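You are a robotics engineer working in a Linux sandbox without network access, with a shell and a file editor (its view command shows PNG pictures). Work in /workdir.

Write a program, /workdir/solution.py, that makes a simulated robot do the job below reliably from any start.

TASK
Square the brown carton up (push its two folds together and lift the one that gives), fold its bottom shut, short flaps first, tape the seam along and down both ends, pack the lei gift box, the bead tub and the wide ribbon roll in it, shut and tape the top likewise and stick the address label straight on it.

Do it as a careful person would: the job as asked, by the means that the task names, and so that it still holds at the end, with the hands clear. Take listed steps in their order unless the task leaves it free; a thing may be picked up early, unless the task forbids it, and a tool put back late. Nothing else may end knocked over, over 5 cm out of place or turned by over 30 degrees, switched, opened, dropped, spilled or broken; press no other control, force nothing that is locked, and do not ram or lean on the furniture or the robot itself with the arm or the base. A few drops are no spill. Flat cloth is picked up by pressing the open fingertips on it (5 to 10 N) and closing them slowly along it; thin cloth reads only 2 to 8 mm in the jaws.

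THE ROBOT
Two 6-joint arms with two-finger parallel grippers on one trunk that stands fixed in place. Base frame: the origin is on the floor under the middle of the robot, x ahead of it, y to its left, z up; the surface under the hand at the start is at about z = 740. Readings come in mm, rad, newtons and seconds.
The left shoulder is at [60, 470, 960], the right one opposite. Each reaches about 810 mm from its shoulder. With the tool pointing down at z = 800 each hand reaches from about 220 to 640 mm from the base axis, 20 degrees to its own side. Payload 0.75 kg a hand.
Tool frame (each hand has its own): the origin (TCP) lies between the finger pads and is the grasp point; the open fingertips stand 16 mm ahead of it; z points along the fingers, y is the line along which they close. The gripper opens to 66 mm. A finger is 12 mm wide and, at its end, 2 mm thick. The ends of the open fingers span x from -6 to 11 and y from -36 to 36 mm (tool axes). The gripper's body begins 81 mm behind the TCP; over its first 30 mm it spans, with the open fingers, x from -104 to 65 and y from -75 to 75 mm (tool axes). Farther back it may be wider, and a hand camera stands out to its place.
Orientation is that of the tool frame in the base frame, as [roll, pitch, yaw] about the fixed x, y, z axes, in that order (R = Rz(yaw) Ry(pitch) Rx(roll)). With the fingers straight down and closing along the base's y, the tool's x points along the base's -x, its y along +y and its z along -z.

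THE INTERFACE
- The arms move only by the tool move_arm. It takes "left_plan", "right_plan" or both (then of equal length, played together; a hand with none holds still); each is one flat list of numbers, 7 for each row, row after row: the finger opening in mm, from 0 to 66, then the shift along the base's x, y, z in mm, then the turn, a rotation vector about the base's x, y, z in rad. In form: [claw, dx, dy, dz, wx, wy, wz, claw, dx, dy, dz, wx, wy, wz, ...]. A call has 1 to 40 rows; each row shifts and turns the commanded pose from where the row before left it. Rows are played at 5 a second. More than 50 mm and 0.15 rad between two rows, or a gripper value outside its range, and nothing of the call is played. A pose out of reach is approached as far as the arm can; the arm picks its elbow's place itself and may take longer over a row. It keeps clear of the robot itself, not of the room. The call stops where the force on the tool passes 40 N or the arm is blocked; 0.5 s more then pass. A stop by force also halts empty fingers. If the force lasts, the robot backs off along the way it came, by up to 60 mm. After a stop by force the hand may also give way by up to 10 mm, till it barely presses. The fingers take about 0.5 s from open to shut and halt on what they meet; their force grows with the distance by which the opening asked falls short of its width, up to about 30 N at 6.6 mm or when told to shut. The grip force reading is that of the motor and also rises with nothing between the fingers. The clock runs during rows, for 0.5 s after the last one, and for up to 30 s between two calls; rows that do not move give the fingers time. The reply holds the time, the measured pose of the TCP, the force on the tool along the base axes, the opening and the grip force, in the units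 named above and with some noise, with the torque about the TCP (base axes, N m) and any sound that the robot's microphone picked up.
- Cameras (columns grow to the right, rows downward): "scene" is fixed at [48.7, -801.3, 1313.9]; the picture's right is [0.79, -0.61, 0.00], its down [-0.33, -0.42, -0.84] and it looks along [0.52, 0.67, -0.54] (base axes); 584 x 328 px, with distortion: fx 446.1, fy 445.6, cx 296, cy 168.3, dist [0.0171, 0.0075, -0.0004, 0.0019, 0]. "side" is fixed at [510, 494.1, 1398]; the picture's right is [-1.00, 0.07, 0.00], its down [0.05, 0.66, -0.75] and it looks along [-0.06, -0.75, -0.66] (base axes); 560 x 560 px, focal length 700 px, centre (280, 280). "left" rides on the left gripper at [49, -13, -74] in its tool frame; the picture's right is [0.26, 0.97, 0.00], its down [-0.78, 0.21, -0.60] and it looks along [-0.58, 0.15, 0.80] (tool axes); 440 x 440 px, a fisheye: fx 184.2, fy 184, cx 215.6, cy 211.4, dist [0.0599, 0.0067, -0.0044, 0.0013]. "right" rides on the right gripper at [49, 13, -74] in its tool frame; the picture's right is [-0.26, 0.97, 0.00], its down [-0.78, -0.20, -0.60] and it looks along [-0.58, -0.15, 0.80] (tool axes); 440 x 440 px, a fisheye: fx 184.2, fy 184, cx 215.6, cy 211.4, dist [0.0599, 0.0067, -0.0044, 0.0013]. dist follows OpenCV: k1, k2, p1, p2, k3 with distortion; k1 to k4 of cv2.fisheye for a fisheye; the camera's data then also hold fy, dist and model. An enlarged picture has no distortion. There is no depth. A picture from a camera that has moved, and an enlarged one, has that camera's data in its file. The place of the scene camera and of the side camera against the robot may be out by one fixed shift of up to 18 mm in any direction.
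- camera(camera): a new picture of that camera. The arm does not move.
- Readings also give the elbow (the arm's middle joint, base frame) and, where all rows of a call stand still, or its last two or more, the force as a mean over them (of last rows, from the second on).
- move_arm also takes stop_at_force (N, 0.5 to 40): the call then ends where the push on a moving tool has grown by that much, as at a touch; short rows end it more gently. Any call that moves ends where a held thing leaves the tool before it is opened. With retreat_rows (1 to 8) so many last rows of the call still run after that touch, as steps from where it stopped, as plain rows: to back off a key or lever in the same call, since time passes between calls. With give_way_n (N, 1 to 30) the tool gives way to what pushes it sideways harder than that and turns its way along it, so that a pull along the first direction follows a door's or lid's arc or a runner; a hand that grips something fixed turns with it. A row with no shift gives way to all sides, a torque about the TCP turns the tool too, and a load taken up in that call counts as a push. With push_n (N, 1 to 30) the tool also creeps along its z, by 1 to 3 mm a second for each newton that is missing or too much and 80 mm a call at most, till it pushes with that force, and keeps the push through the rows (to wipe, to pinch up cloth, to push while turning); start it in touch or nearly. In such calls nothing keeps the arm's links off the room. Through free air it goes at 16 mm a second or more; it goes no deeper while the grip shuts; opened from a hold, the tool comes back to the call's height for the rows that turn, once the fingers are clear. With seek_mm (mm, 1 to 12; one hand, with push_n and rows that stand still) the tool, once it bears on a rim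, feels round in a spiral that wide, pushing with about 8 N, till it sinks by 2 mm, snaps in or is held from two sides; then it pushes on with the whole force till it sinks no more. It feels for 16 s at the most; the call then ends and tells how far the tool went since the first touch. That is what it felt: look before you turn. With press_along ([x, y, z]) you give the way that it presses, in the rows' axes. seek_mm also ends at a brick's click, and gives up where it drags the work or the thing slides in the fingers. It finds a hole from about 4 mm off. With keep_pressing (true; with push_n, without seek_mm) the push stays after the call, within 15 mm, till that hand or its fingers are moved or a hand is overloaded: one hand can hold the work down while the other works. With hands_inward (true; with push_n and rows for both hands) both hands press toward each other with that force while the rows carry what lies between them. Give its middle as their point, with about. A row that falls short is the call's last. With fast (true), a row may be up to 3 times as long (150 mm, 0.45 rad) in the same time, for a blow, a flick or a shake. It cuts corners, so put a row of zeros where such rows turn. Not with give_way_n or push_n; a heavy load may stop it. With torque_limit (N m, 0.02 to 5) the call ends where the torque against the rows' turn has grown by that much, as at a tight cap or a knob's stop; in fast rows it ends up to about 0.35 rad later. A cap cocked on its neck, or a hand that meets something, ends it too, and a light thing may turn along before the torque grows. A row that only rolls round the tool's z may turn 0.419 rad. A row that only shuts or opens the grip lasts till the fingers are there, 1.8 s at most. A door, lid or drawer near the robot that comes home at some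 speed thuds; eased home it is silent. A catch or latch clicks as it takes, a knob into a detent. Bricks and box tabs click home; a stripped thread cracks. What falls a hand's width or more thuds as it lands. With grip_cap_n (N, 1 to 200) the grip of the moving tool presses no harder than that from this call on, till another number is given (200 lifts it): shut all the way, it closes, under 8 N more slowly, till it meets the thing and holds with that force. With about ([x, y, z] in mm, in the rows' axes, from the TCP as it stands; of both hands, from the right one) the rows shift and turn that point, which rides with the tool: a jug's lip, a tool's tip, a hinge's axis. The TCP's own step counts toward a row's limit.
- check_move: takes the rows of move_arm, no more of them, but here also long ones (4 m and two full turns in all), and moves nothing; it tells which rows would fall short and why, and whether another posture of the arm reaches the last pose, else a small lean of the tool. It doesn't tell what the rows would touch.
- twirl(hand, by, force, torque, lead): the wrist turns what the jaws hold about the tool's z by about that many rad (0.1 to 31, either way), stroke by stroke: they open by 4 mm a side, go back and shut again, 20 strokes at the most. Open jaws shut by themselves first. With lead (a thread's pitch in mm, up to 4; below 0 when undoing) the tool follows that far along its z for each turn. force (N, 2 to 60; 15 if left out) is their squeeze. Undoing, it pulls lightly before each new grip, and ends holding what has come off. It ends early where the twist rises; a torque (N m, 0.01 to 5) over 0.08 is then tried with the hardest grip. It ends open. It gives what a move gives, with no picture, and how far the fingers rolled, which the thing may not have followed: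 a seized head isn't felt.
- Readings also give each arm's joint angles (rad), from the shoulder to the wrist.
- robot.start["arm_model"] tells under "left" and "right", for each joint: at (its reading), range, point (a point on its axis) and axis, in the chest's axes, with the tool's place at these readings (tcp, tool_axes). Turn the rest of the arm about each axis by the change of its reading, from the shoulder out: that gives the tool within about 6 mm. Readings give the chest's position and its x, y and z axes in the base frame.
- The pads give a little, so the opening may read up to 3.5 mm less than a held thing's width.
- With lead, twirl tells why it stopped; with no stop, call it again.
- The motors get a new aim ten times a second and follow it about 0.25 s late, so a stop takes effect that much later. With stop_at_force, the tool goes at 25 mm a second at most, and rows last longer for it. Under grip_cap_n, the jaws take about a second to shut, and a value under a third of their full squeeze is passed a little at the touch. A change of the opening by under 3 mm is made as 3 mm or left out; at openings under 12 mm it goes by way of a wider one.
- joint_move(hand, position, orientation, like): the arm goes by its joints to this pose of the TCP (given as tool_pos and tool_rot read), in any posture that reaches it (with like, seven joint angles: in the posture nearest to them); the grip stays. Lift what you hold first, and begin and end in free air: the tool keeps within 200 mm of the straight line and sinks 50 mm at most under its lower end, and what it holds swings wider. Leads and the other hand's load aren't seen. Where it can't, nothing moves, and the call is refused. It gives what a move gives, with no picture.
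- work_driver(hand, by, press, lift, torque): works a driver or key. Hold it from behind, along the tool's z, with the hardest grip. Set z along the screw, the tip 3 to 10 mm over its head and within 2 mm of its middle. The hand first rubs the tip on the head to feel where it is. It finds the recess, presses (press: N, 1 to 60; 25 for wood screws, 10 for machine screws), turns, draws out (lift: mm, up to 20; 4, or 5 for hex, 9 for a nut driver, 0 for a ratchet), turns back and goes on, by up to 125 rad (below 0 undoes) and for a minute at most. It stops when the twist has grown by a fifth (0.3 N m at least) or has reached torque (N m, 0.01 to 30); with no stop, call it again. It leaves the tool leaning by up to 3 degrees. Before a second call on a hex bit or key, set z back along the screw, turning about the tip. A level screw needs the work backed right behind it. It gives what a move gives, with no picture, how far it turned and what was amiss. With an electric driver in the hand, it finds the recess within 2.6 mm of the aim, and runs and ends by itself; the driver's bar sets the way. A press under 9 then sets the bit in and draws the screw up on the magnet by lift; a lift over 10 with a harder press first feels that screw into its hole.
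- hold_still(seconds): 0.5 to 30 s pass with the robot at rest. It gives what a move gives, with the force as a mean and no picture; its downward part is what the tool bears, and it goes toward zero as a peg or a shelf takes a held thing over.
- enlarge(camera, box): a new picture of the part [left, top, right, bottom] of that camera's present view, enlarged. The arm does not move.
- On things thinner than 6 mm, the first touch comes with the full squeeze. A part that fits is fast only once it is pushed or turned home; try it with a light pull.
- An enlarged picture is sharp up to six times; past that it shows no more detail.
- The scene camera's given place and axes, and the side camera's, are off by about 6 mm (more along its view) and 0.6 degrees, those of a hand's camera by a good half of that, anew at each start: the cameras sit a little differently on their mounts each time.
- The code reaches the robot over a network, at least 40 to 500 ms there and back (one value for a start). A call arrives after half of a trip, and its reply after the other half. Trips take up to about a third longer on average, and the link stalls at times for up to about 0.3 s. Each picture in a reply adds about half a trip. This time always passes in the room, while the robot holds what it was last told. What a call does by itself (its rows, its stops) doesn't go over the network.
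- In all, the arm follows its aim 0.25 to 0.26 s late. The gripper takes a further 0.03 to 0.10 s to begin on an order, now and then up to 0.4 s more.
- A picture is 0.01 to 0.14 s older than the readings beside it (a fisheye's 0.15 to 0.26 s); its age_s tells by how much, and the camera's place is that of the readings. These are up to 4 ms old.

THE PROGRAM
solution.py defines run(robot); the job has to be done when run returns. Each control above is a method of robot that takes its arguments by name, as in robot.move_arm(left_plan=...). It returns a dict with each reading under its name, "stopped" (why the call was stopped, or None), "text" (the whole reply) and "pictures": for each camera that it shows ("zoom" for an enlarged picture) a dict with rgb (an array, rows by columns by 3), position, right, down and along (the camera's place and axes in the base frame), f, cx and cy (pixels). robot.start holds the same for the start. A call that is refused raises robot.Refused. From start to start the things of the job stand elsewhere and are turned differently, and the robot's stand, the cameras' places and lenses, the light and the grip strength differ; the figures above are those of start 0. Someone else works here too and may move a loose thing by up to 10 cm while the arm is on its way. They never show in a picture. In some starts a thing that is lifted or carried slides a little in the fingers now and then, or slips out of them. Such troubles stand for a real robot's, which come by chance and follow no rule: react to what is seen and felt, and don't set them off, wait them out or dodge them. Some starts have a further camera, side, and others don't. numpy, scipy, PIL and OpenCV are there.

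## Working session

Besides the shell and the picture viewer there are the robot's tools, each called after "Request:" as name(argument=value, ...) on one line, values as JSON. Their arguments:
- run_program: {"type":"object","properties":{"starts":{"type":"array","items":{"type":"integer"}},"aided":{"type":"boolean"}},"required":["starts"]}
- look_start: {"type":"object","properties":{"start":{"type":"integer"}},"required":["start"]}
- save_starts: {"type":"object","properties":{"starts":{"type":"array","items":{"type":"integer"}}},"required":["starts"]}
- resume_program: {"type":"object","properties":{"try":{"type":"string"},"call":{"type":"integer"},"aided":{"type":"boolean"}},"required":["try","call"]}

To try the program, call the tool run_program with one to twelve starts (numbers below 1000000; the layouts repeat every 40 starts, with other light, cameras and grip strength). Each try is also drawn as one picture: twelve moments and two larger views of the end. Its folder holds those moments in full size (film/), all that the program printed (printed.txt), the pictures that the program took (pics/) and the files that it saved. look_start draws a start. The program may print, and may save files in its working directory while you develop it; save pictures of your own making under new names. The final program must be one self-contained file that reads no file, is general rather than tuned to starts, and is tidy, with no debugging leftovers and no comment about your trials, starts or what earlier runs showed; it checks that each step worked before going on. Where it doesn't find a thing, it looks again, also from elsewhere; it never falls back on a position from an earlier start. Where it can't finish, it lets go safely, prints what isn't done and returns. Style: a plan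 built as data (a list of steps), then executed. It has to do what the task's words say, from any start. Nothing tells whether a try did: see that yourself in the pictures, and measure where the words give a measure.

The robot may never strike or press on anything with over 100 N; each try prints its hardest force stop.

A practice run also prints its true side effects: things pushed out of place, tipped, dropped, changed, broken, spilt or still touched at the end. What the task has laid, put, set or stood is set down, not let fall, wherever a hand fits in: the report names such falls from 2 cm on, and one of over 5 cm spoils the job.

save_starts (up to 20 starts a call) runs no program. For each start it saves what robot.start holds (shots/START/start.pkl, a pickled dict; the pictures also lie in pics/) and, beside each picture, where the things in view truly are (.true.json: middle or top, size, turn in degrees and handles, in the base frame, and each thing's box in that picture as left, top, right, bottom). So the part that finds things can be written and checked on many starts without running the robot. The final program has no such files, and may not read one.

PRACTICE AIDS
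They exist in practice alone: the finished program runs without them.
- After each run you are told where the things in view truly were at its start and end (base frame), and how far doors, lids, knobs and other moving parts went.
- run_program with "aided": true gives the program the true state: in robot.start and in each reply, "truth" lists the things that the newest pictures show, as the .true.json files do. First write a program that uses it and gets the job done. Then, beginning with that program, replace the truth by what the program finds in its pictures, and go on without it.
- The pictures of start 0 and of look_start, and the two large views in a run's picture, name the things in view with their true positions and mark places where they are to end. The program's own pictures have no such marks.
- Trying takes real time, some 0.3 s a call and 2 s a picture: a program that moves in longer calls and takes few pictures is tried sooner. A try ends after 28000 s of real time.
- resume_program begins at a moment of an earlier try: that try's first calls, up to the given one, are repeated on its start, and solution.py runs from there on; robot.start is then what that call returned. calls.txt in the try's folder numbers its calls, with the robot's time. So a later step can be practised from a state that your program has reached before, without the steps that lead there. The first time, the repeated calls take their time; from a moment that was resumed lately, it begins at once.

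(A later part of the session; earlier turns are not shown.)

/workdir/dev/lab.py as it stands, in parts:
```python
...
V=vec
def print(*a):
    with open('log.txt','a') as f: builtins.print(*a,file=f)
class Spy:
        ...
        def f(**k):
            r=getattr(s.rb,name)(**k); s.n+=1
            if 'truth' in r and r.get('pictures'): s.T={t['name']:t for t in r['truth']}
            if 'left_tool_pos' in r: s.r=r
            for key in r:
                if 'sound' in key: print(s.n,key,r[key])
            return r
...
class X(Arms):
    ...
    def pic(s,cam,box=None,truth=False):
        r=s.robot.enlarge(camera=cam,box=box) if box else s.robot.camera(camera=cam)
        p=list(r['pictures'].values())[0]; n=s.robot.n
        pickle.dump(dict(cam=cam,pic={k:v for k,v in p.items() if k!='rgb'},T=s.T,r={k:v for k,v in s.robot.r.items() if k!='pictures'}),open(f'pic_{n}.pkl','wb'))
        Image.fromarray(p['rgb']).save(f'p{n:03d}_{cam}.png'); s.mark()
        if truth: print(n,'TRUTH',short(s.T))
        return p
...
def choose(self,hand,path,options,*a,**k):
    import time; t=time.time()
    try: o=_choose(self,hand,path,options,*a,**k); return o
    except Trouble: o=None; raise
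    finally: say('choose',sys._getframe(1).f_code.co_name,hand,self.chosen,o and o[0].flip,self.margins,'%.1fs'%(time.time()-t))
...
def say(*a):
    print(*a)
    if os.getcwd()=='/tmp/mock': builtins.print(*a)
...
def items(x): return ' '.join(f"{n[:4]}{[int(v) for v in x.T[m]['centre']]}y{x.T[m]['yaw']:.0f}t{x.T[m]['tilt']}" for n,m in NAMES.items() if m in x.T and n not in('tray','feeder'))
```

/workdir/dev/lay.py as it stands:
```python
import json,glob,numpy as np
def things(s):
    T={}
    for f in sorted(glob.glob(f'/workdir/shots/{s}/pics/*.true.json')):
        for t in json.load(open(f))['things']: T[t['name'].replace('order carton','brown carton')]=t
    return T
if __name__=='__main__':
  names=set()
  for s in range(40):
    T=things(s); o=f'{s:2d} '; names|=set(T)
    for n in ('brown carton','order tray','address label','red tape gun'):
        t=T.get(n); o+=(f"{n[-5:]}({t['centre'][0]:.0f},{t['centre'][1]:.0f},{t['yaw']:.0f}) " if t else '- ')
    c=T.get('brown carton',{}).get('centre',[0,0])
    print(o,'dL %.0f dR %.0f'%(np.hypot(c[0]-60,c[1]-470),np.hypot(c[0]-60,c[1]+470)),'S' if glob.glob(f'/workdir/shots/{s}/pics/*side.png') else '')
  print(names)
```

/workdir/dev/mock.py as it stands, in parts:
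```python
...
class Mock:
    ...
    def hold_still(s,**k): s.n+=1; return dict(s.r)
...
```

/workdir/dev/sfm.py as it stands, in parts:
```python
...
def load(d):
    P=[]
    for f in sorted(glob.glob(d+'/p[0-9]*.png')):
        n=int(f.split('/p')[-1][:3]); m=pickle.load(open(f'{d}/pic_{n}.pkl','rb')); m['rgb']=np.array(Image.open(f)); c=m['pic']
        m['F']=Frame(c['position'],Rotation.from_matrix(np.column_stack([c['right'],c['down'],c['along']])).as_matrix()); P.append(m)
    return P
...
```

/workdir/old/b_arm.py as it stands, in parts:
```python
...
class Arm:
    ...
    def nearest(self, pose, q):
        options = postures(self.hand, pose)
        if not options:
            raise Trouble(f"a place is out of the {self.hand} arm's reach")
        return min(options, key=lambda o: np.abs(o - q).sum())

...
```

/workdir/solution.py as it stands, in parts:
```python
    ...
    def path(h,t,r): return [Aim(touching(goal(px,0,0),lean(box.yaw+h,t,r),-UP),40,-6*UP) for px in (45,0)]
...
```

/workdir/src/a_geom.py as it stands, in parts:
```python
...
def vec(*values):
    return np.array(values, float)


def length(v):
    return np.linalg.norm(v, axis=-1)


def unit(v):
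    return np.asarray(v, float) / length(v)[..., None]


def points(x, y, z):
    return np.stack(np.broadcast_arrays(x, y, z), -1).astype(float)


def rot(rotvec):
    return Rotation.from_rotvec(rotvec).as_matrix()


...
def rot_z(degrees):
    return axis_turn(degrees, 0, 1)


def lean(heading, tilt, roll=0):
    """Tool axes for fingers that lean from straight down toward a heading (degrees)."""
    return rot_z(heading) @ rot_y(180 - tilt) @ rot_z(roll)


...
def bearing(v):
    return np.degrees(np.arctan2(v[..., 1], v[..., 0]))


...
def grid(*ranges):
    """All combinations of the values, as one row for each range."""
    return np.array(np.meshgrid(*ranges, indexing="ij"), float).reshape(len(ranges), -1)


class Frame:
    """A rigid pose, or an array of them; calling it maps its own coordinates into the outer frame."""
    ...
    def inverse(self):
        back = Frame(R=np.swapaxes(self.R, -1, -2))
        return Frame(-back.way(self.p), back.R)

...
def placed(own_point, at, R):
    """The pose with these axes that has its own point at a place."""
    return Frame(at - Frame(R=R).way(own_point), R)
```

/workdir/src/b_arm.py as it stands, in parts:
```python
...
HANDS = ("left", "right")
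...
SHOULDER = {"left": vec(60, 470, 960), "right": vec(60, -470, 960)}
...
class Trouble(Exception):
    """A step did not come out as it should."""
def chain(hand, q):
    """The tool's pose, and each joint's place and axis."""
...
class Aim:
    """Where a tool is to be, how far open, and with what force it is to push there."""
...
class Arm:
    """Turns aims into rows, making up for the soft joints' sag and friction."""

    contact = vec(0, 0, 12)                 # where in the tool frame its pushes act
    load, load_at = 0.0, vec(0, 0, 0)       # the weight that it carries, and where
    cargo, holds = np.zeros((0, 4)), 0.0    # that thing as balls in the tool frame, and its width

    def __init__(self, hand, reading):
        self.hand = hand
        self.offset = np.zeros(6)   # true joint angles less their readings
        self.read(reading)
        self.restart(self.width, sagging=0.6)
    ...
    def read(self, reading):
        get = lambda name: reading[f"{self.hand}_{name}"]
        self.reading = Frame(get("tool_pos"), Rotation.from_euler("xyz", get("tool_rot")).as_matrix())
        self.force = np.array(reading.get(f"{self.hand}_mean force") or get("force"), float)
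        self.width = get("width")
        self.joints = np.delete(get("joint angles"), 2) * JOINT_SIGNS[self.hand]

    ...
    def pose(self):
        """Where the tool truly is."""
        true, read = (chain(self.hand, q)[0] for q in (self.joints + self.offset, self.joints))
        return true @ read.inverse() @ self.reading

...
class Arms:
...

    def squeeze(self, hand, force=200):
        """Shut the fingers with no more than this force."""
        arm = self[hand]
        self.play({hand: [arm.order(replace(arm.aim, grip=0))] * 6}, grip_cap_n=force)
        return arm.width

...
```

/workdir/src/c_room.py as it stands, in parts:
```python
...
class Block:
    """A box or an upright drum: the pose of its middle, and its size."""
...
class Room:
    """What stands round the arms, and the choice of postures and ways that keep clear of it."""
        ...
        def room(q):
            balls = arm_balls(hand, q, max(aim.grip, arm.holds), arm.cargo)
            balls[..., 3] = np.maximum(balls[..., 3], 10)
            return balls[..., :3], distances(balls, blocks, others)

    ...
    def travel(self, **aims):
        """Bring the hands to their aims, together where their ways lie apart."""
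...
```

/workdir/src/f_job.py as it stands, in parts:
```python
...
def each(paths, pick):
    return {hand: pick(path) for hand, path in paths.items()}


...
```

View /workdir/tmp/m.png

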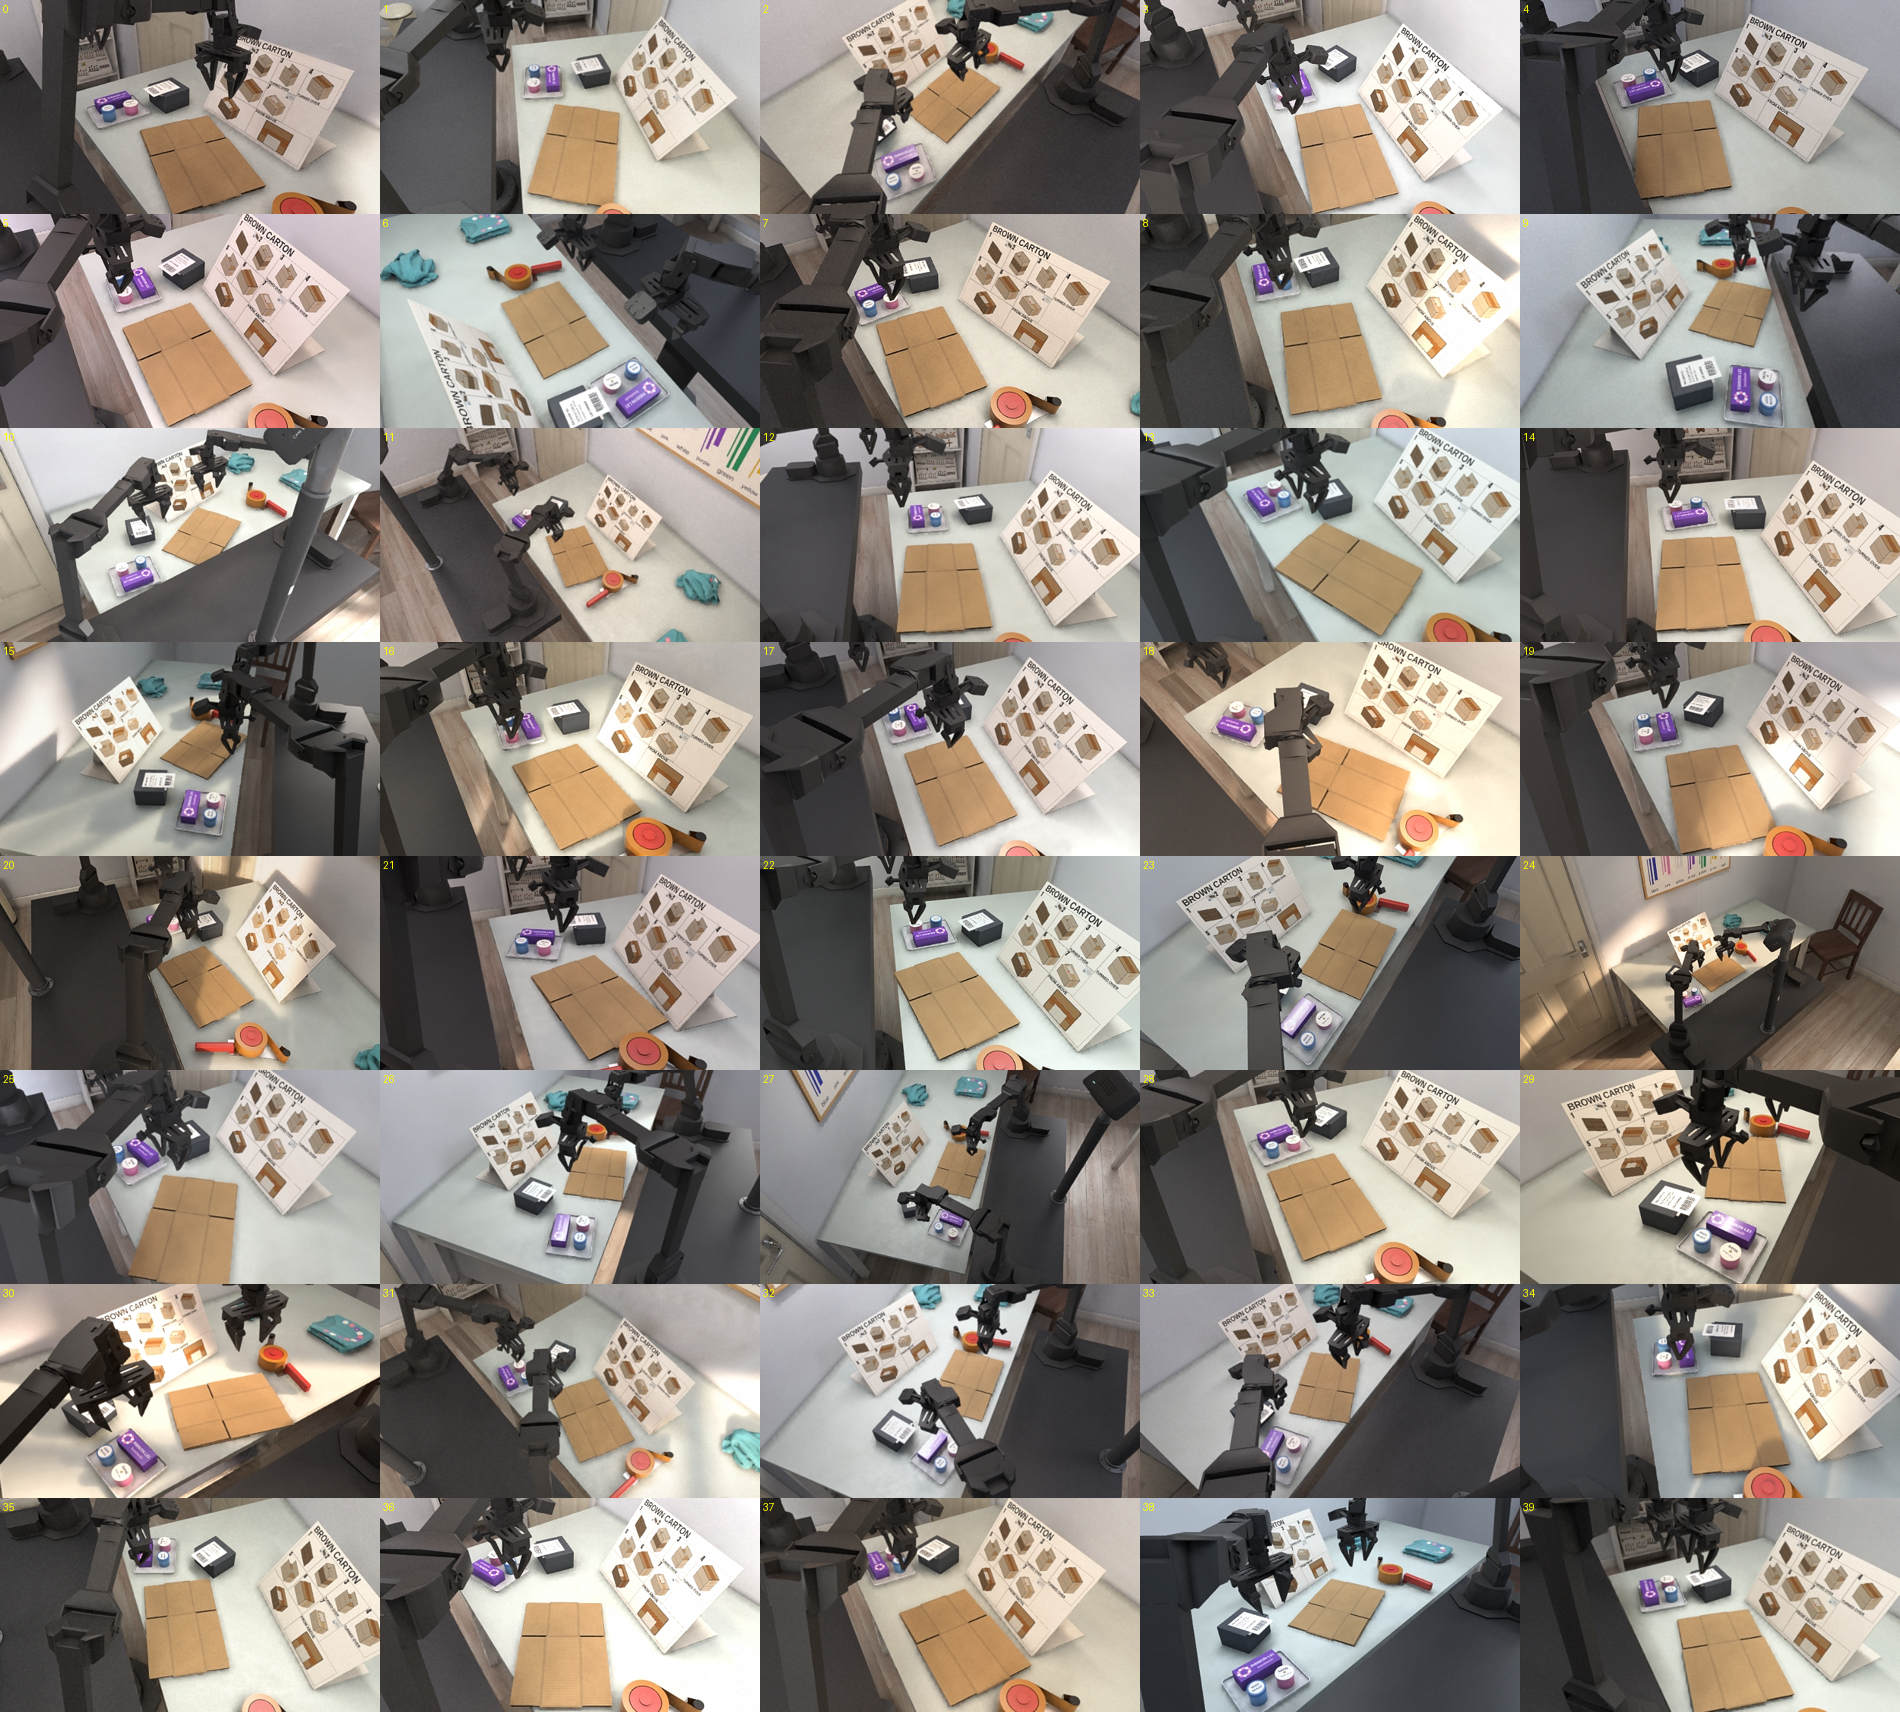

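```bash
cd /workdir
python3 - <<'E'
import sys; sys.path[:0]=['dev','src']
from lay import *; from a_geom import *
np.set_printoptions(precision=0,suppress=True,linewidth=200)
F=lambda t:Frame(t['centre'],rot_z(t['yaw']))
def rel(a,b): G=F(a).inverse()@F(b); return '(%d,%d,%d)'%(*G.p[:2],G.yaw)
N=set()
for s in range(40):
    T=things(s); N|=set(T); c=T['brown carton']; o=f"{s} c({c['centre'][0]:.0f},{c['centre'][1]:.0f},{c['yaw']:.0f}) "
    tr=T.get('order tray')
    if tr: o+='tray(%d,%d,%d) '%(*tr['centre'][:2],tr['yaw'])+''.join(rel(tr,T[n]) for n in('lei gift box','bead tub','wide ribbon roll') if n in T and s<12)
    if 'label feeder' in T: o+=' f(%d,%d,%d)'%(*T['label feeder']['centre'][:2],T['label feeder']['yaw'])
    if 'label feeder' in T and 'address label' in T and s<6: o+=rel(T['label feeder'],T['address label'])
    for n in('red tape gun','carton leaflet'):
        if n in T: o+=' %s(%d,%d,%d)'%(n[-3:],*T[n]['centre'][:2],T[n]['yaw'])
    print(o)
print([n for n in N if 'carton ' not in n])
import pickle
T=pickle.load(open('runs/108_start16/pic_592.pkl','rb'))['T']; print(T.get('carton leaflet'))
E
tail -n +4 runs/047_start16/solution.py runs/048_start16/solution.py runs/050_start16/solution.py runs/052_start16/solution.py runs/056_start16/solution.py
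```

```text
0 c(479,-214,-106) tray(382,80,-5) (0,40,1)(-42,-34,0)(40,-34,-9)
==> runs/047_start16/solution.py <==
def run(robot):
    x=X(robot); x.cal(16); L=x['left']; R=x['right']; x.quiet=True
    x.move(right=Frame((440,-450,930),lean(0,0))); x.pic('right')
    g=x.T['red tape gun']; G=Frame(g['centre'],rot_z(g['yaw'])); D=lean(g['yaw'],0); p=G(-43,-17,-4); x.k['gun']=G.shifted(V(0,-170,0))
    x.move(right=Aim(Frame(p+V(0,0,50),D),50)); x.move(right=Frame(p,D),speed=70); x.move(right=Aim(grip=0),wait=2)
    x.move(right=[Frame(p+V(0,0,80),D),Frame(p+V(0,-170,80),D),Frame(p+V(0,-170,1),D)],speed=80); x.move(right=[Aim(grip=50),Aim(),Aim(),Frame(p+V(0,-170,130),D)])
    C=Frame((479,-87,0),rot_z(-92))@Frame((-110,-127,0)); A=rot_z(-2); u,v=C.R[:,0],C.R[:,1]; x.quiet=False
    RL=A@aimed((0.5,-0.25,-1),(1,0,0)); K=(7,0,16); RH=lean(0,0,90); S=70
    x.move(left=L.swing(tipat(C(S,-18,830),RL,K),0),right=R.swing(tipat(C(200,160,850),RH),60))
    x.move(left=tipat(C(S,-18,752),RL,K),right=tipat(C(200,160,760),RH),speed=80)
    x.move(left=Aim(tipat(C(S,-18,741),RL,K),push=(0,0,-3)),right=Aim(tipat(C(200,160,751),RH),push=(0,0,-10)),speed=20); z0=L.pose(K)[2]; zr=R.pose(0,0,16)[2]-12; print('z0',z0,zr)
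    h=5
    for k in range(4):
        x.move(left=tipat(C(S,-18,z0+h),RL,K),speed=20); x.settle('left',within=1,tries=2)
        x.move(left=Aim(tipat(C(S,5,z0+h),RL,K),push=1.5*v),speed=15)
        p=L.pose(K)
        x.move(left=Aim(tipat((p[0],p[1],z0),RL,K),push=(1.5,0,-4)),speed=15)
        d=L.pose(K)[2]-z0; print('h',h,'d',d,C.inverse()(L.pose(K)))
        x.pic('left',[180,140,260,220])
        if 1.2<d<5: break
        h+=2 if d<=1.2 else -2
        x.move(left=tipat((p[0]-5,p[1],z0+d+4),RL,K),speed=20)
    RR=lean(90,48,90); N=(0,25*np.sign(-RR[2,1]),16); z0=zr; x.k.update(z0=z0)
    def look(): x.zoom('side',C(185,100,800),260)
    def arc(a,F=(0,2,0),t=22,r=140):
        c,s=np.cos(np.radians(a)),np.sin(np.radians(a))
        return Aim(tipat(C(215+r*c+3*s,t,z0+3+r*s-3*c),RR,N),push=F)
    x.move(left=Aim(push=(1,0,-12)),right=R.aim.pose.shifted(80*UP)); x.quiet=True
    x.move(right=R.swing(tipat(C(382,22,800),RR,N),50)); x.move(right=tipat(C(382,22,z0+9),RR,N),speed=60); x.quiet=False
    x.move(right=[Aim(tipat(C(s,22,z0),RR,N),push=(0,1.5,-2)) for s in(382,356)],speed=15); x.pic('right')
    x.move(right=[arc(a) for a in (5,10,15,20)],speed=25); look()
    if x.ang("left wall")<8: return
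    x.move(right=[arc(a) for a in range(25,51,5)],speed=40); look()

==> runs/048_start16/solution.py <==
def run(robot):
    x=X(robot,('047_start16',25)); L=x['left']; R=x['right']; x.quiet=True
    C=Frame((479,-87,0),rot_z(-92))@Frame((-110,-127,0)); u,v=C.R[:,0],C.R[:,1]
    RR=lean(90,48,90); N=(0,25*np.sign(-RR[2,1]),16); z0=741; RL=lean(-90,20,0)
    def look(): print('L',L.pose(0,0,16),L.force,'R',R.pose.p-R.aim.pose.p,R.force); x.zoom('side',C(150,100,800),260)
    def arc(a,F=(0,0,0),t=127,r=140):
        c,s=np.cos(np.radians(a)),np.sin(np.radians(a))
        return Aim(tipat(C(217+r*c+3*s,t,z0+3+r*s-3*c),RR,N),push=F)
    x.move(right=[arc(a,t=22) for a in range(45,9,-5)],speed=60); look()
    x.move(left=[L.aim.pose.shifted(V(-12,0,10)),L.aim.pose.shifted(V(-12,0,120))],right=[arc(10,t=22,r=165),arc(10,r=165),arc(10)])
    x.move(left=L.swing(tipat(C(-15,127,860),RL),50)); x.move(left=tipat(C(-15,127,750),RL),speed=80); x.move(left=Aim(tipat(C(-7,127,742),RL),push=(0,0,-6)),speed=20)
    x.move(right=[arc(a,(0,2,-a/45),r=140-a/10) for a in range(15,91,5)],speed=50); look()
    x.move(right=[arc(a) for a in range(90,39,-5)],speed=50); look()
    x.robot.hold_still(seconds=20); look()
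    x.move(right=[arc(a,(0,2,-a/45),r=140-a/10) for a in range(40,91,5)],speed=50)
    x.move(right=arc(90,(0,2,-10),r=115),speed=30); x.move(left=tipat(C(-120,127,860),RL)); look()
    x.move(right=[arc(a,(0,2,-8),r=115-(a-90)/5) for a in range(90,121,5)],speed=40); look()
    x.move(right=[arc(a,r=125) for a in range(115,64,-5)],speed=40); look()

==> runs/050_start16/solution.py <==
def run(robot):
    x=X(robot,('048_start16',27)); L=x['left']; R=x['right']; x.quiet=True
    C=Frame((479,-87,0),rot_z(-92))@Frame((-110,-127,0)); u,v=C.R[:,0],C.R[:,1]; K=(7,0,16)
    RR=lean(90,48,90); N=(0,25*np.sign(-RR[2,1]),16); z0=741; RL=lean(-20,52,60); K=min([(a,b,16) for a in(-3,7) for b in(-2,2)],key=lambda k:(RL@k)[2])
    def look(): print('L',L.pose(K),L.force,'R',R.pose.p-R.aim.pose.p,R.force); x.zoom('side',C(150,100,800),260)
    def arc(a,F=(0,0,0),t=22,r=140):
        c,s=np.cos(np.radians(a)),np.sin(np.radians(a))
        return Aim(tipat(C(217+r*c+3*s,t,z0+3+r*s-3*c),RR,N),push=F)
    x.move(left=[L.aim.pose.shifted(V(-4,0,8)),tipat(C(110,0,753),RL,K),tipat(C(110,12,748),RL,K)],speed=60)
    x.move(left=Aim(tipat(C(110,12,743),RL,K),push=(0,0,-14)),speed=20); look()
    for top in (90,122):
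        x.move(right=[arc(a,(0,2,0),r=133) for a in np.linspace(15 if top==90 else 45,top,16)],speed=50); look()
        x.move(right=[arc(a,r=133) for a in np.linspace(top,top-45,8)],speed=50); look()
        x.robot.hold_still(seconds=20); look()

==> runs/052_start16/solution.py <==
def run(robot):
    x=X(robot,('050_start16',30)); L=x['left']; R=x['right']; x.quiet=True
    C=Frame((479,-87,0),rot_z(-92))@Frame((-110,-127,0)); u,v=C.R[:,0],C.R[:,1]; K=(7,0,16)
    RR=lean(90,48,90); N=(0,25*np.sign(-RR[2,1]),16); z0=741
    def look(): print('R',R.pose.p-R.aim.pose.p,R.force); x.zoom('side',C(150,100,800),260)
    def arc(a,F=(0,0,0),t=22,r=133):
        c,s=np.cos(np.radians(a)),np.sin(np.radians(a))
        return Aim(tipat(C(217+r*c+3*s,t,z0+3+r*s-3*c),RR,N),push=F)
    lo=15
    for top,hold in ((130,5),(130,10),(130,20),(130,30),(130,30)):
        x.move(right=[arc(a,(0,2,0)) for a in np.linspace(lo,top,12)],speed=130); look()
        if hold: x.robot.hold_still(seconds=hold)
        lo=30
        x.move(right=[arc(a) for a in np.linspace(top,lo,12)],speed=130); look()
    x.robot.hold_still(seconds=30); look()

==> runs/056_start16/solution.py <==
def run(robot):
    x=X(robot,('055_start16',86)); L=x['left']; R=x['right']; x.quiet=True
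    TB=tblocks(pickle.load(open('/workdir/runs/044_start16/pic_4.pkl','rb'))['T'])
    def look(): print('L',L.pose.p-L.aim.pose.p,L.force,'R',R.pose.p-R.aim.pose.p,R.force); x.zoom('side',(430,-110,880),220)
    k=lying((482,-92),-92,90); ax=k.pose.R[:,0]; TIP=(2,0,16); SIDES=(('left',3),('right',1))
    def clamp(k,a=0,out=0,F=0):
        r={}
        for h,i in SIDES:
            W=k.wall(i); n=k.pose.R[:,0]*(1 if i==3 else -1); z=n*np.cos(np.radians(a))-k.pose.R[:,1]*np.sin(np.radians(a))
            r[h]=Aim(tipat(W(0,-1.6,0)-n*(out+5*abs(np.sin(np.radians(a))))+25*k.pose.R[:,1],aimed(z,k.pose.R[:,2]*(-1 if i==3 else 1)),TIP),60,n*F)
        return r
    ks=[replace(k,pose=Frame(V(482-62*u,-92-30*u,z),rot(-ax*np.pi/2*u)@k.pose.R)) for u,z in [(u,905) for u in np.linspace(0,1,10)]+[(1,880),(1,867)]]
    P=[clamp(kk,0,0,7) for kk in ks]
    for h in HANDS: chk('turn',h,[p[h] for p in P],[Blocks(TB+kk.blocks()) for kk in ks],60)
    x.move(**{h:[p[h] for p in P[:-1]] for h in HANDS},speed=80,turn=30); look()
    x.move(**P[-1],speed=30); k=ks[-1]; x.move(**clamp(k)); x.move(**clamp(k,0,25),speed=50); look(); x.k['k']=k; print([k.wall(i).p for i in range(4)])
    def short(a,F=0,r=38):
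        o={}
        for h,i in SIDES:
            W=k.wall(i); f=k.flap(i,a); t=np.radians(np.interp(a,[0,130],[45,22])); Rr=aimed(W.R@V(0,np.sin(t),-np.cos(t)),W.R[:,1]*(-1 if h=='left' else 1))
            o[h]=Aim(tipat(f(0,-1.6,r),Rr,corner(Rr,f.R[:,1])*V(0,1,1)+(2,0,0)),0,F*f.R[:,1])
        return o
    def sweep(A,F): return {h:[short(a,F,np.interp(a,[0,130],[62,38]))[h] for a in A] for h in HANDS}
    A=np.linspace(-10,130,15); S=sweep(A,0)
    for h in HANDS: chk('short',h,S[h],[Blocks(TB+replace(k,upper=(0,a,0,a)).blocks()) for a in A],0)
    x.move(**{h:x[h].swing(S[h][0].pose.shifted(V(0,30*s,0)),0)+[S[h][0]] for h,s in (('left',1),('right',-1))}); look()
    for a,b in ((0,30),(40,90),(100,130)): x.move(**sweep(range(a,b+1,10),2),speed=40,wait=2); look()
    x.robot.hold_still(seconds=8); look()
    x.move(**sweep(range(120,19,-10),0),speed=60); look()
  File "<stdin>", line 8, in <module>
KeyError: 'brown carton'
```

```bash
cd /workdir; python3 - <<'E'
import sys; sys.path[:0]=['dev','src']
from lay import *; from a_geom import *
F=lambda t:Frame(t['centre'],rot_z(t['yaw']))
def rel(a,b): G=F(a).inverse()@F(b); return '(%d,%d,%d)'%(*G.p[:2],G.yaw)
N=set()
for s in range(40):
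    T=things(s); N|=set(T); o=f'{s}'
    for k,n in (('c','brown carton'),('t','order tray'),('f','label feeder'),('g','red tape gun'),('L','carton leaflet')):
        if n in T: o+=' %s(%d,%d,%d)'%(k,*T[n]['centre'][:2],T[n]['yaw'])
    tr=T.get('order tray')
    if tr: o+=' '+''.join(rel(tr,T[n]) for n in('lei gift box','bead tub','wide ribbon roll') if n in T and s<14)
    if 'label feeder' in T and 'address label' in T and s<6: o+=rel(T['label feeder'],T['address label'])
    print(o)
print([n for n in N if 'carton ' not in n])
import pickle
T=pickle.load(open('runs/108_start16/pic_592.pkl','rb'))['T']; print(T.get('carton leaflet'))
print(list(things(1)))
E
```

```text
0 c(479,-214,-106) t(382,80,-5) (0,40,1)(-42,-34,0)(40,-34,-9)
1 t(366,134,-97) f(575,125,-85) (0,40,1)(-42,-35,0)(39,-35,-10)(0,-26,0)
2 c(445,-125,-90) t(364,162,-117) f(565,120,-90) (0,40,2)(-41,-34,0)(40,-34,-10)(0,-26,0)
3 t(415,163,-97) (0,40,1)(-42,-34,0)(39,-34,-10)
4 c(368,-68,-109) t(331,168,178) (0,40,2)(-41,-35,0)(40,-35,-9)
5 c(457,-86,-90) t(425,181,-93) (0,40,2)(-41,-34,0)(39,-34,-10)
6 c(473,-192,-89) t(389,75,3) (0,40,1)(-42,-34,0)(39,-35,-10)
7 t(380,155,-3) f(576,176,-107) (0,40,2)(-41,-35,0)(40,-34,-10)
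8 c(440,-115,-101) t(362,177,83) f(529,146,-89) (0,39,2)(-42,-35,0)(39,-35,-10)
9 c(404,-215,-110) t(346,115,-98) (0,40,1)(-41,-34,0)(40,-34,-9)
10 c(349,-134,-63) t(340,190,82) (0,40,2)(-42,-34,0)(39,-34,-10)
11 c(483,-246,-105) t(354,49,98) f(550,26,-60) (0,40,2)(-42,-34,0)(40,-34,-10)
12 c(455,-181,-99)
13 c(448,-236,-68) t(413,114,92) f(588,-25,-98) (0,39,2)(-42,-35,0)(39,-35,-10)
14 c(399,-140,-97) t(396,114,-177) 
15 c(503,-167,-112) t(416,149,-88) f(614,100,-80) 
16 c(479,-87,-92) t(455,199,-99) f(651,146,-99) 
17 c(445,-125,-90)
18 c(451,-68,-71) t(385,287,114) f(597,166,-72) 
19 c(438,-157,-106) t(366,120,-105) f(567,121,-53) 
20 c(377,-53,-80) t(344,282,8) f(527,165,-86) 
21 c(460,-125,-82) t(383,130,-28) 
22 t(383,111,-175) 
23 c(385,-146,-84) t(346,124,-93) f(540,76,-77) 
24 t(359,156,70) 
25 c(460,-145,-130) t(371,135,-79) 
26 c(388,-34,-79) t(373,291,-77) f(578,184,-97) 
27 c(371,-58,-95) t(330,257,169) f(554,183,-62) 
28 c(410,-123,-89)
29 c(428,-55,-65) t(364,223,178) f(546,207,-83) 
30 t(426,107,-168) 
31 t(352,187,77) f(580,129,-71) L(730,-243,-98) 
32 c(403,-147,-89) t(377,159,-106) f(580,149,-100) 
33 c(398,-125,-65) t(370,173,-74) f(563,119,-89) 
34 c(498,-142,-99) t(373,107,-98) f(573,121,-112) 
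35 c(391,-14,-101) t(374,254,71) f(579,138,-71) 
36 c(450,-159,-124) t(394,215,107) f(603,144,-101) 
37 c(450,-117,-90) t(375,248,89) f(559,182,-70) 
38 c(445,-133,-71) t(371,207,-95) f(571,142,-70) 
39 c(430,-216,-105) t(340,87,79) f(515,20,-90) 
['lei gift box', 'address label', 'label feeder', 'wide ribbon roll', 'brown carton', 'order tray', 'bead tub']
None
['lei gift box', 'brown carton inside', 'bead tub', 'wide ribbon roll', 'address label', 'order tray', 'label feeder', 'brown carton left bottom flap', 'brown carton front bottom flap', 'brown carton back bottom flap', 'brown carton right bottom flap', 'brown carton left wall', 'brown carton back wall', 'brown carton right wall', 'brown carton left top flap']
```

```bash
cd /workdir; cat > src/d_sight.py <<'E'
from c_room import *
import cv2

# ---------------------------------------------------------------- the hand cameras


class View:
    """A hand camera's picture, with the posture that it was taken in."""

    def __init__(self, picture, arm):
        self.rgb, self.hand, self.joints = picture["rgb"], arm.hand, arm.joints
        self.focal, self.centre = vec(picture["f"], picture["fy"]), vec(picture["cx"], picture["cy"])
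        self.lens = np.r_[picture["dist"][::-1], 1]
        axes = Rotation.from_matrix(np.column_stack([picture[name] for name in ("right", "down", "along")]))
        self.mount = chain(arm.hand, arm.joints)[0].inverse() @ Frame(picture["position"], axes.as_matrix())
        self.place(arm)

    def place(self, arm):
        self.pose = chain(arm.hand, self.joints + arm.offset)[0] @ self.mount @ arm.camera_error

    def pixels(self, at):
        own = (at - self.pose.p) @ self.pose.R
        off = length(own[..., :2]) + 1e-9
        angle = np.minimum(np.arctan2(off, own[..., 2]), 2)
        return self.centre + self.focal * own[..., :2] * (angle * np.polyval(self.lens, angle ** 2) / off)[..., None]

    def rays(self, pixels):
        """The directions of pixels, in the camera's axes."""
        flat = (pixels - self.centre) / self.focal
        angle = off = length(flat)[..., None] + 1e-9
        for _ in range(10):
            angle = off / np.polyval(self.lens, angle ** 2)
        return np.concatenate([flat * np.sin(angle) / off, np.cos(angle)], -1)

    def on_level(self, pixels, z):
        way = self.pose.way(self.rays(pixels))
        return self.pose.p + way * (z - self.pose.p[2]) / np.minimum(way[..., 2:], -1e-6)


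def matched_rays(views):
    """For every detail that two views share: the views' numbers, and its direction in each."""
    sift, features, matches = cv2.SIFT_create(700, contrastThreshold=0.015, enable_precise_upscale=True), [], []
    greys = [cv2.cvtColor(view.rgb, cv2.COLOR_RGB2GRAY) for view in views]
    brightest = {hand: np.percentile([g for g, view in zip(greys, views) if view.hand == hand], 85, axis=0)
                 for hand in HANDS}
    for i, (view, grey) in enumerate(zip(views, greys)):
        past_the_hand = brightest[view.hand] > 0.55 * np.percentile(brightest[view.hand], 90)
        keys, looks = sift.detectAndCompute(grey, cv2.erode(np.uint8(past_the_hand), np.ones((9, 9))))
        if len(keys) < 8:
            continue
        rays, looks = view.rays(np.array([key.pt for key in keys])), np.sqrt(looks / looks.sum(1, keepdims=True))
        for j, other_rays, other_looks in features:
            unlike = 1 - looks @ other_looks.T
            nearest, (first, second) = unlike.argmin(1), np.partition(unlike, 1)[:, :2].T
            sure = (first < 0.64 * second) & (unlike.argmin(0)[nearest] == np.arange(len(nearest)))
            if sure.sum() >= 8:
                matches.append((np.full(sure.sum(), i), np.full(sure.sum(), j), rays[sure], other_rays[nearest[sure]]))
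        features.append((i, rays, looks))
    if len(matches) < len(views):
        raise Trouble("the cameras show too few details")
    return [np.concatenate(column) for column in zip(*matches)]


def calibrate(arms, views):
    """Find the joints' offsets and the cameras' seats with which the rays to shared details meet."""
    first, second, first_rays, second_rays = matched_rays(views)
    likely = np.r_[np.full(6, 0.05), 3, 3, 7, np.full(3, 0.006)]
    numbers = {hand: [i for i, view in enumerate(views) if view.hand == hand] for hand in HANDS}
    joints, mounts = np.array([view.joints for view in views]), [view.mount for view in views]

    def misses(guess):
        cameras = Frame([mount.p for mount in mounts], [mount.R for mount in mounts])
        for (hand, own), errors in zip(numbers.items(), guess.reshape(2, -1) * likely):
            arms[hand].offset, arms[hand].camera_error = errors[:6], Frame(errors[6:9], rot(errors[9:]))
            true = (chain(hand, joints[own] + errors[:6])[0] @ Frame(cameras.p[own], cameras.R[own])
                    @ arms[hand].camera_error)
            cameras.p[own], cameras.R[own] = true.p, true.R
        a, b = Frame(R=cameras.R[first]).way(first_rays), Frame(R=cameras.R[second]).way(second_rays)
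        between = unit(cameras.p[second] - cameras.p[first] + 1e-6)
        planes = np.cross(between, a), np.cross(between, b)
        return (planes[0] * b).sum(1) / (length(np.hstack(planes)) + 1e-6)

    guess, pair = np.zeros(24), first * len(views) + second
    for scale in np.r_[np.geomspace(0.05, 0.002, 14), 0.002, 0.002]:
        miss = misses(guess)
        slopes = np.array([(misses(guess + 0.01 * step) - miss) / 0.01 for step in np.eye(24)])
        weight = 1 / (1 + (miss / scale) ** 2) ** 2
        weight *= (np.bincount(pair, weight) / np.maximum(np.bincount(pair), 12))[pair] / scale ** 2
        guess -= np.linalg.solve((slopes * weight) @ slopes.T + np.eye(24), slopes @ (weight * miss) + guess)
    return np.sum(np.abs(misses(guess)) < 0.002)
E
python3 - <<'E'
s=open('/workdir/src/b_arm.py').read()
s=s.replace("    contact = vec(0, 0, 12) ","    camera_error = Frame()                  # how its camera sits, against how it is said to\n    contact = vec(0, 0, 12) ")
s=s.replace('''    def squeeze(self, hand''','''    def rest(self, seconds):
        reply = self.robot.hold_still(seconds=seconds)
        for arm in self.arm.values():
            arm.read(reply)

    def squeeze(self, hand''')
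open('/workdir/src/b_arm.py','w').write(s)
E
sed -i '1s/.*/from d_sight import */' src/f_job.py
cat > dev/t_cal.py <<'E'
import sys,glob,pickle,time; sys.path[:0]=['/workdir/src']
from d_sight import *
from PIL import Image
np.set_printoptions(precision=1,suppress=True,linewidth=200)
for s in (16,37,13):
    d=f'/workdir/runs/044_start{s}'; Vs=[]; arms={}
    for f in sorted(glob.glob(d+'/p[0-9]*.png')):
        n=int(f.split('/p')[-1][:3]); m=pickle.load(open(f'{d}/pic_{n}.pkl','rb'))
        if m['cam'] in HANDS: arms[m['cam']]=a=Arm(m['cam'],m['r']); Vs.append(View(dict(m['pic'],rgb=np.array(Image.open(f))),a))
    y=pickle.load(open(f'/workdir/tmp/cal{s}_off.pkl','rb')); print(s,y[:6],y[27:33])
    for S in (Vs,Vs[:30],Vs[30:]):
        t=time.time(); n=calibrate(arms,S); print('  ',n,*[a.offset*1000 for a in arms.values()],*[a.camera_error.p for a in arms.values()],'%.1fs'%(time.time()-t))
E
python3 dev/t_cal.py
cat > solution.py <<'E'
import sys; sys.path.insert(0,'/workdir/dev')
from lab import *
import lab; Room.choose=lab._choose
@guarded
def run(robot):
    x=X(robot); x.quiet=True; room=Room(x); random=np.random.default_rng(0)
    room.things['unseen']=[Block(Frame((600,0,780)),(820,2000,80)),Block(Frame((790,0,870)),(400,2000,280))]
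    def pics(): x.rest(0.5); x.pic('left'); x.pic('right')
    for k in range(20):
        aims={}
        for hand in HANDS:
            side=np.sign(SHOULDER[hand][1])
            options=random.uniform((280,30,870,-180,0,-180),(520,420,1060,180,70,180),(200,6)).T
            aims[hand]=room.choose(hand,lambda a,b,c,*t:[Aim(Frame(points(a,side*b-110,c),lean(*t)),66)],options,np.arange(200)/1e4,list(aims.values()) or None,flips=[-1 if 7<=k<13 else 1])[0]
        try: room.travel(**aims)
        except Trouble as e: say(k,e); continue
        pics()
    for L,R in (((420,220),(420,-560)),((440,60),(420,-380)),((430,-110),(430,-200))):
        aims={}
        for hand,p in zip(HANDS,(L,R)):
            o=grid(bearing(V(*p,0)-SHOULDER[hand]),range(0,50,5),(0,))
            aims[hand]=room.choose(hand,lambda *t:[Aim(placed(V(20,0,250),V(*p,740),lean(*t)),66)],o,o[1]/100,list(aims.values()) or None,flips=[1])[0]; say(room.chosen,room.margins)
        room.travel(**aims); pics()
    say(x.robot.n,x.robot.r['time'])
E
time python3 dev/mock.py 16
```

```text
16 [-19.9   4.7  -6.4  69.6  -1.3 -27.3] [  7.1  -1.5  -0.8 -16.  -22.9 -11.3]
   10155 [-20.3   3.1  -5.7  70.   -1.6 -26.7] [  5.5  -4.1   0.2 -16.  -22.5 -13.3] [-0.7 -2.1 -2.7] [ 3.4  2.8 -2. ] 7.7s
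   2694 [-20.8  -1.2  -4.   69.1  -1.4 -25.9] [  7.9  -4.2  -2.4 -18.4 -20.1 -15.1] [-0.6 -2.3 -2.3] [ 2.8  2.2 -1.7] 2.6s
   2270 [-21.4   2.6  -4.5  69.6  -1.3 -27.9] [  4.9  -1.6   0.3 -14.6 -22.7 -12.6] [-0.8 -2.5 -3.2] [ 1.8  3.6 -2.9] 2.5s
37 [ 22.8   2.1  -2.9 -62.7 -23.4 -21.6] [-23.4   7.6  -7.4  62.7 -19.1 -20.9]
   12640 [ 23.6   1.9  -3.2 -62.7 -23.7 -18.9] [-24.9   6.1  -6.6  63.5 -18.2 -22.6] [1.3 0.9 0.2] [ 4.3 -1.5  4.8] 8.3s
   3854 [ 24.1   2.5  -3.3 -63.1 -23.  -18.5] [-22.5   8.   -7.3  60.8 -18.4 -24. ] [1.7 1.  0.3] [ 2.9 -2.5  4.8] 3.1s
   2515 [ 22.6  -2.   -1.6 -63.7 -23.4 -19.4] [-21.   13.4 -13.5  65.3 -18.1 -23.5] [1.4 0.9 0.2] [ 3.4 -0.3  4.4] 2.8s
13 [ 20.   -2.3   0.4 -36.2   5.6  46.5] [ 13.2  -0.6   1.3 -17.1 -27.5 -20. ]
   13643 [ 20.2  -2.2   0.6 -36.1   5.5  56.3] [ 13.3  -0.7   1.2 -17.  -27.4 -21.6] [-0.5  1.5  1.1] [ -2.2   1.3 -13.7] 8.2s
   3356 [ 20.7   0.4  -0.7 -36.8   4.9  58.6] [ 12.8   0.2   1.5 -17.  -27.1 -22.1] [-0.2  1.4  1.5] [ -2.2   1.2 -13.5] 2.9s
   3645 [ 20.9  -3.7   1.2 -36.1   5.8  58. ] [ 13.3  -0.6  -0.1 -16.6 -26.9 -21.8] [-0.3  1.7  1. ] [ -2.6   1.3 -13.2] 2.9s
[-34.8   0.    0. ] [88.2 68.1 38.9 79.3]
[-14.   0.   0.] [147.3  62.4  44.6  71.7]
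[-47.2  10.    0. ] [51.4 63.1 37.2 80.9]
[14.  0.  0.] [147.3  62.4  44.6  71.7]
[-57.5  25.    0. ] [48.8 45.2 33.1 73.2]
[36.1  0.   0. ] [70.5 70.4 36.5 19.3]
111 0.0
mock ok
real	0m6.752s
user	0m6.768s
sys	0m0.104s
```

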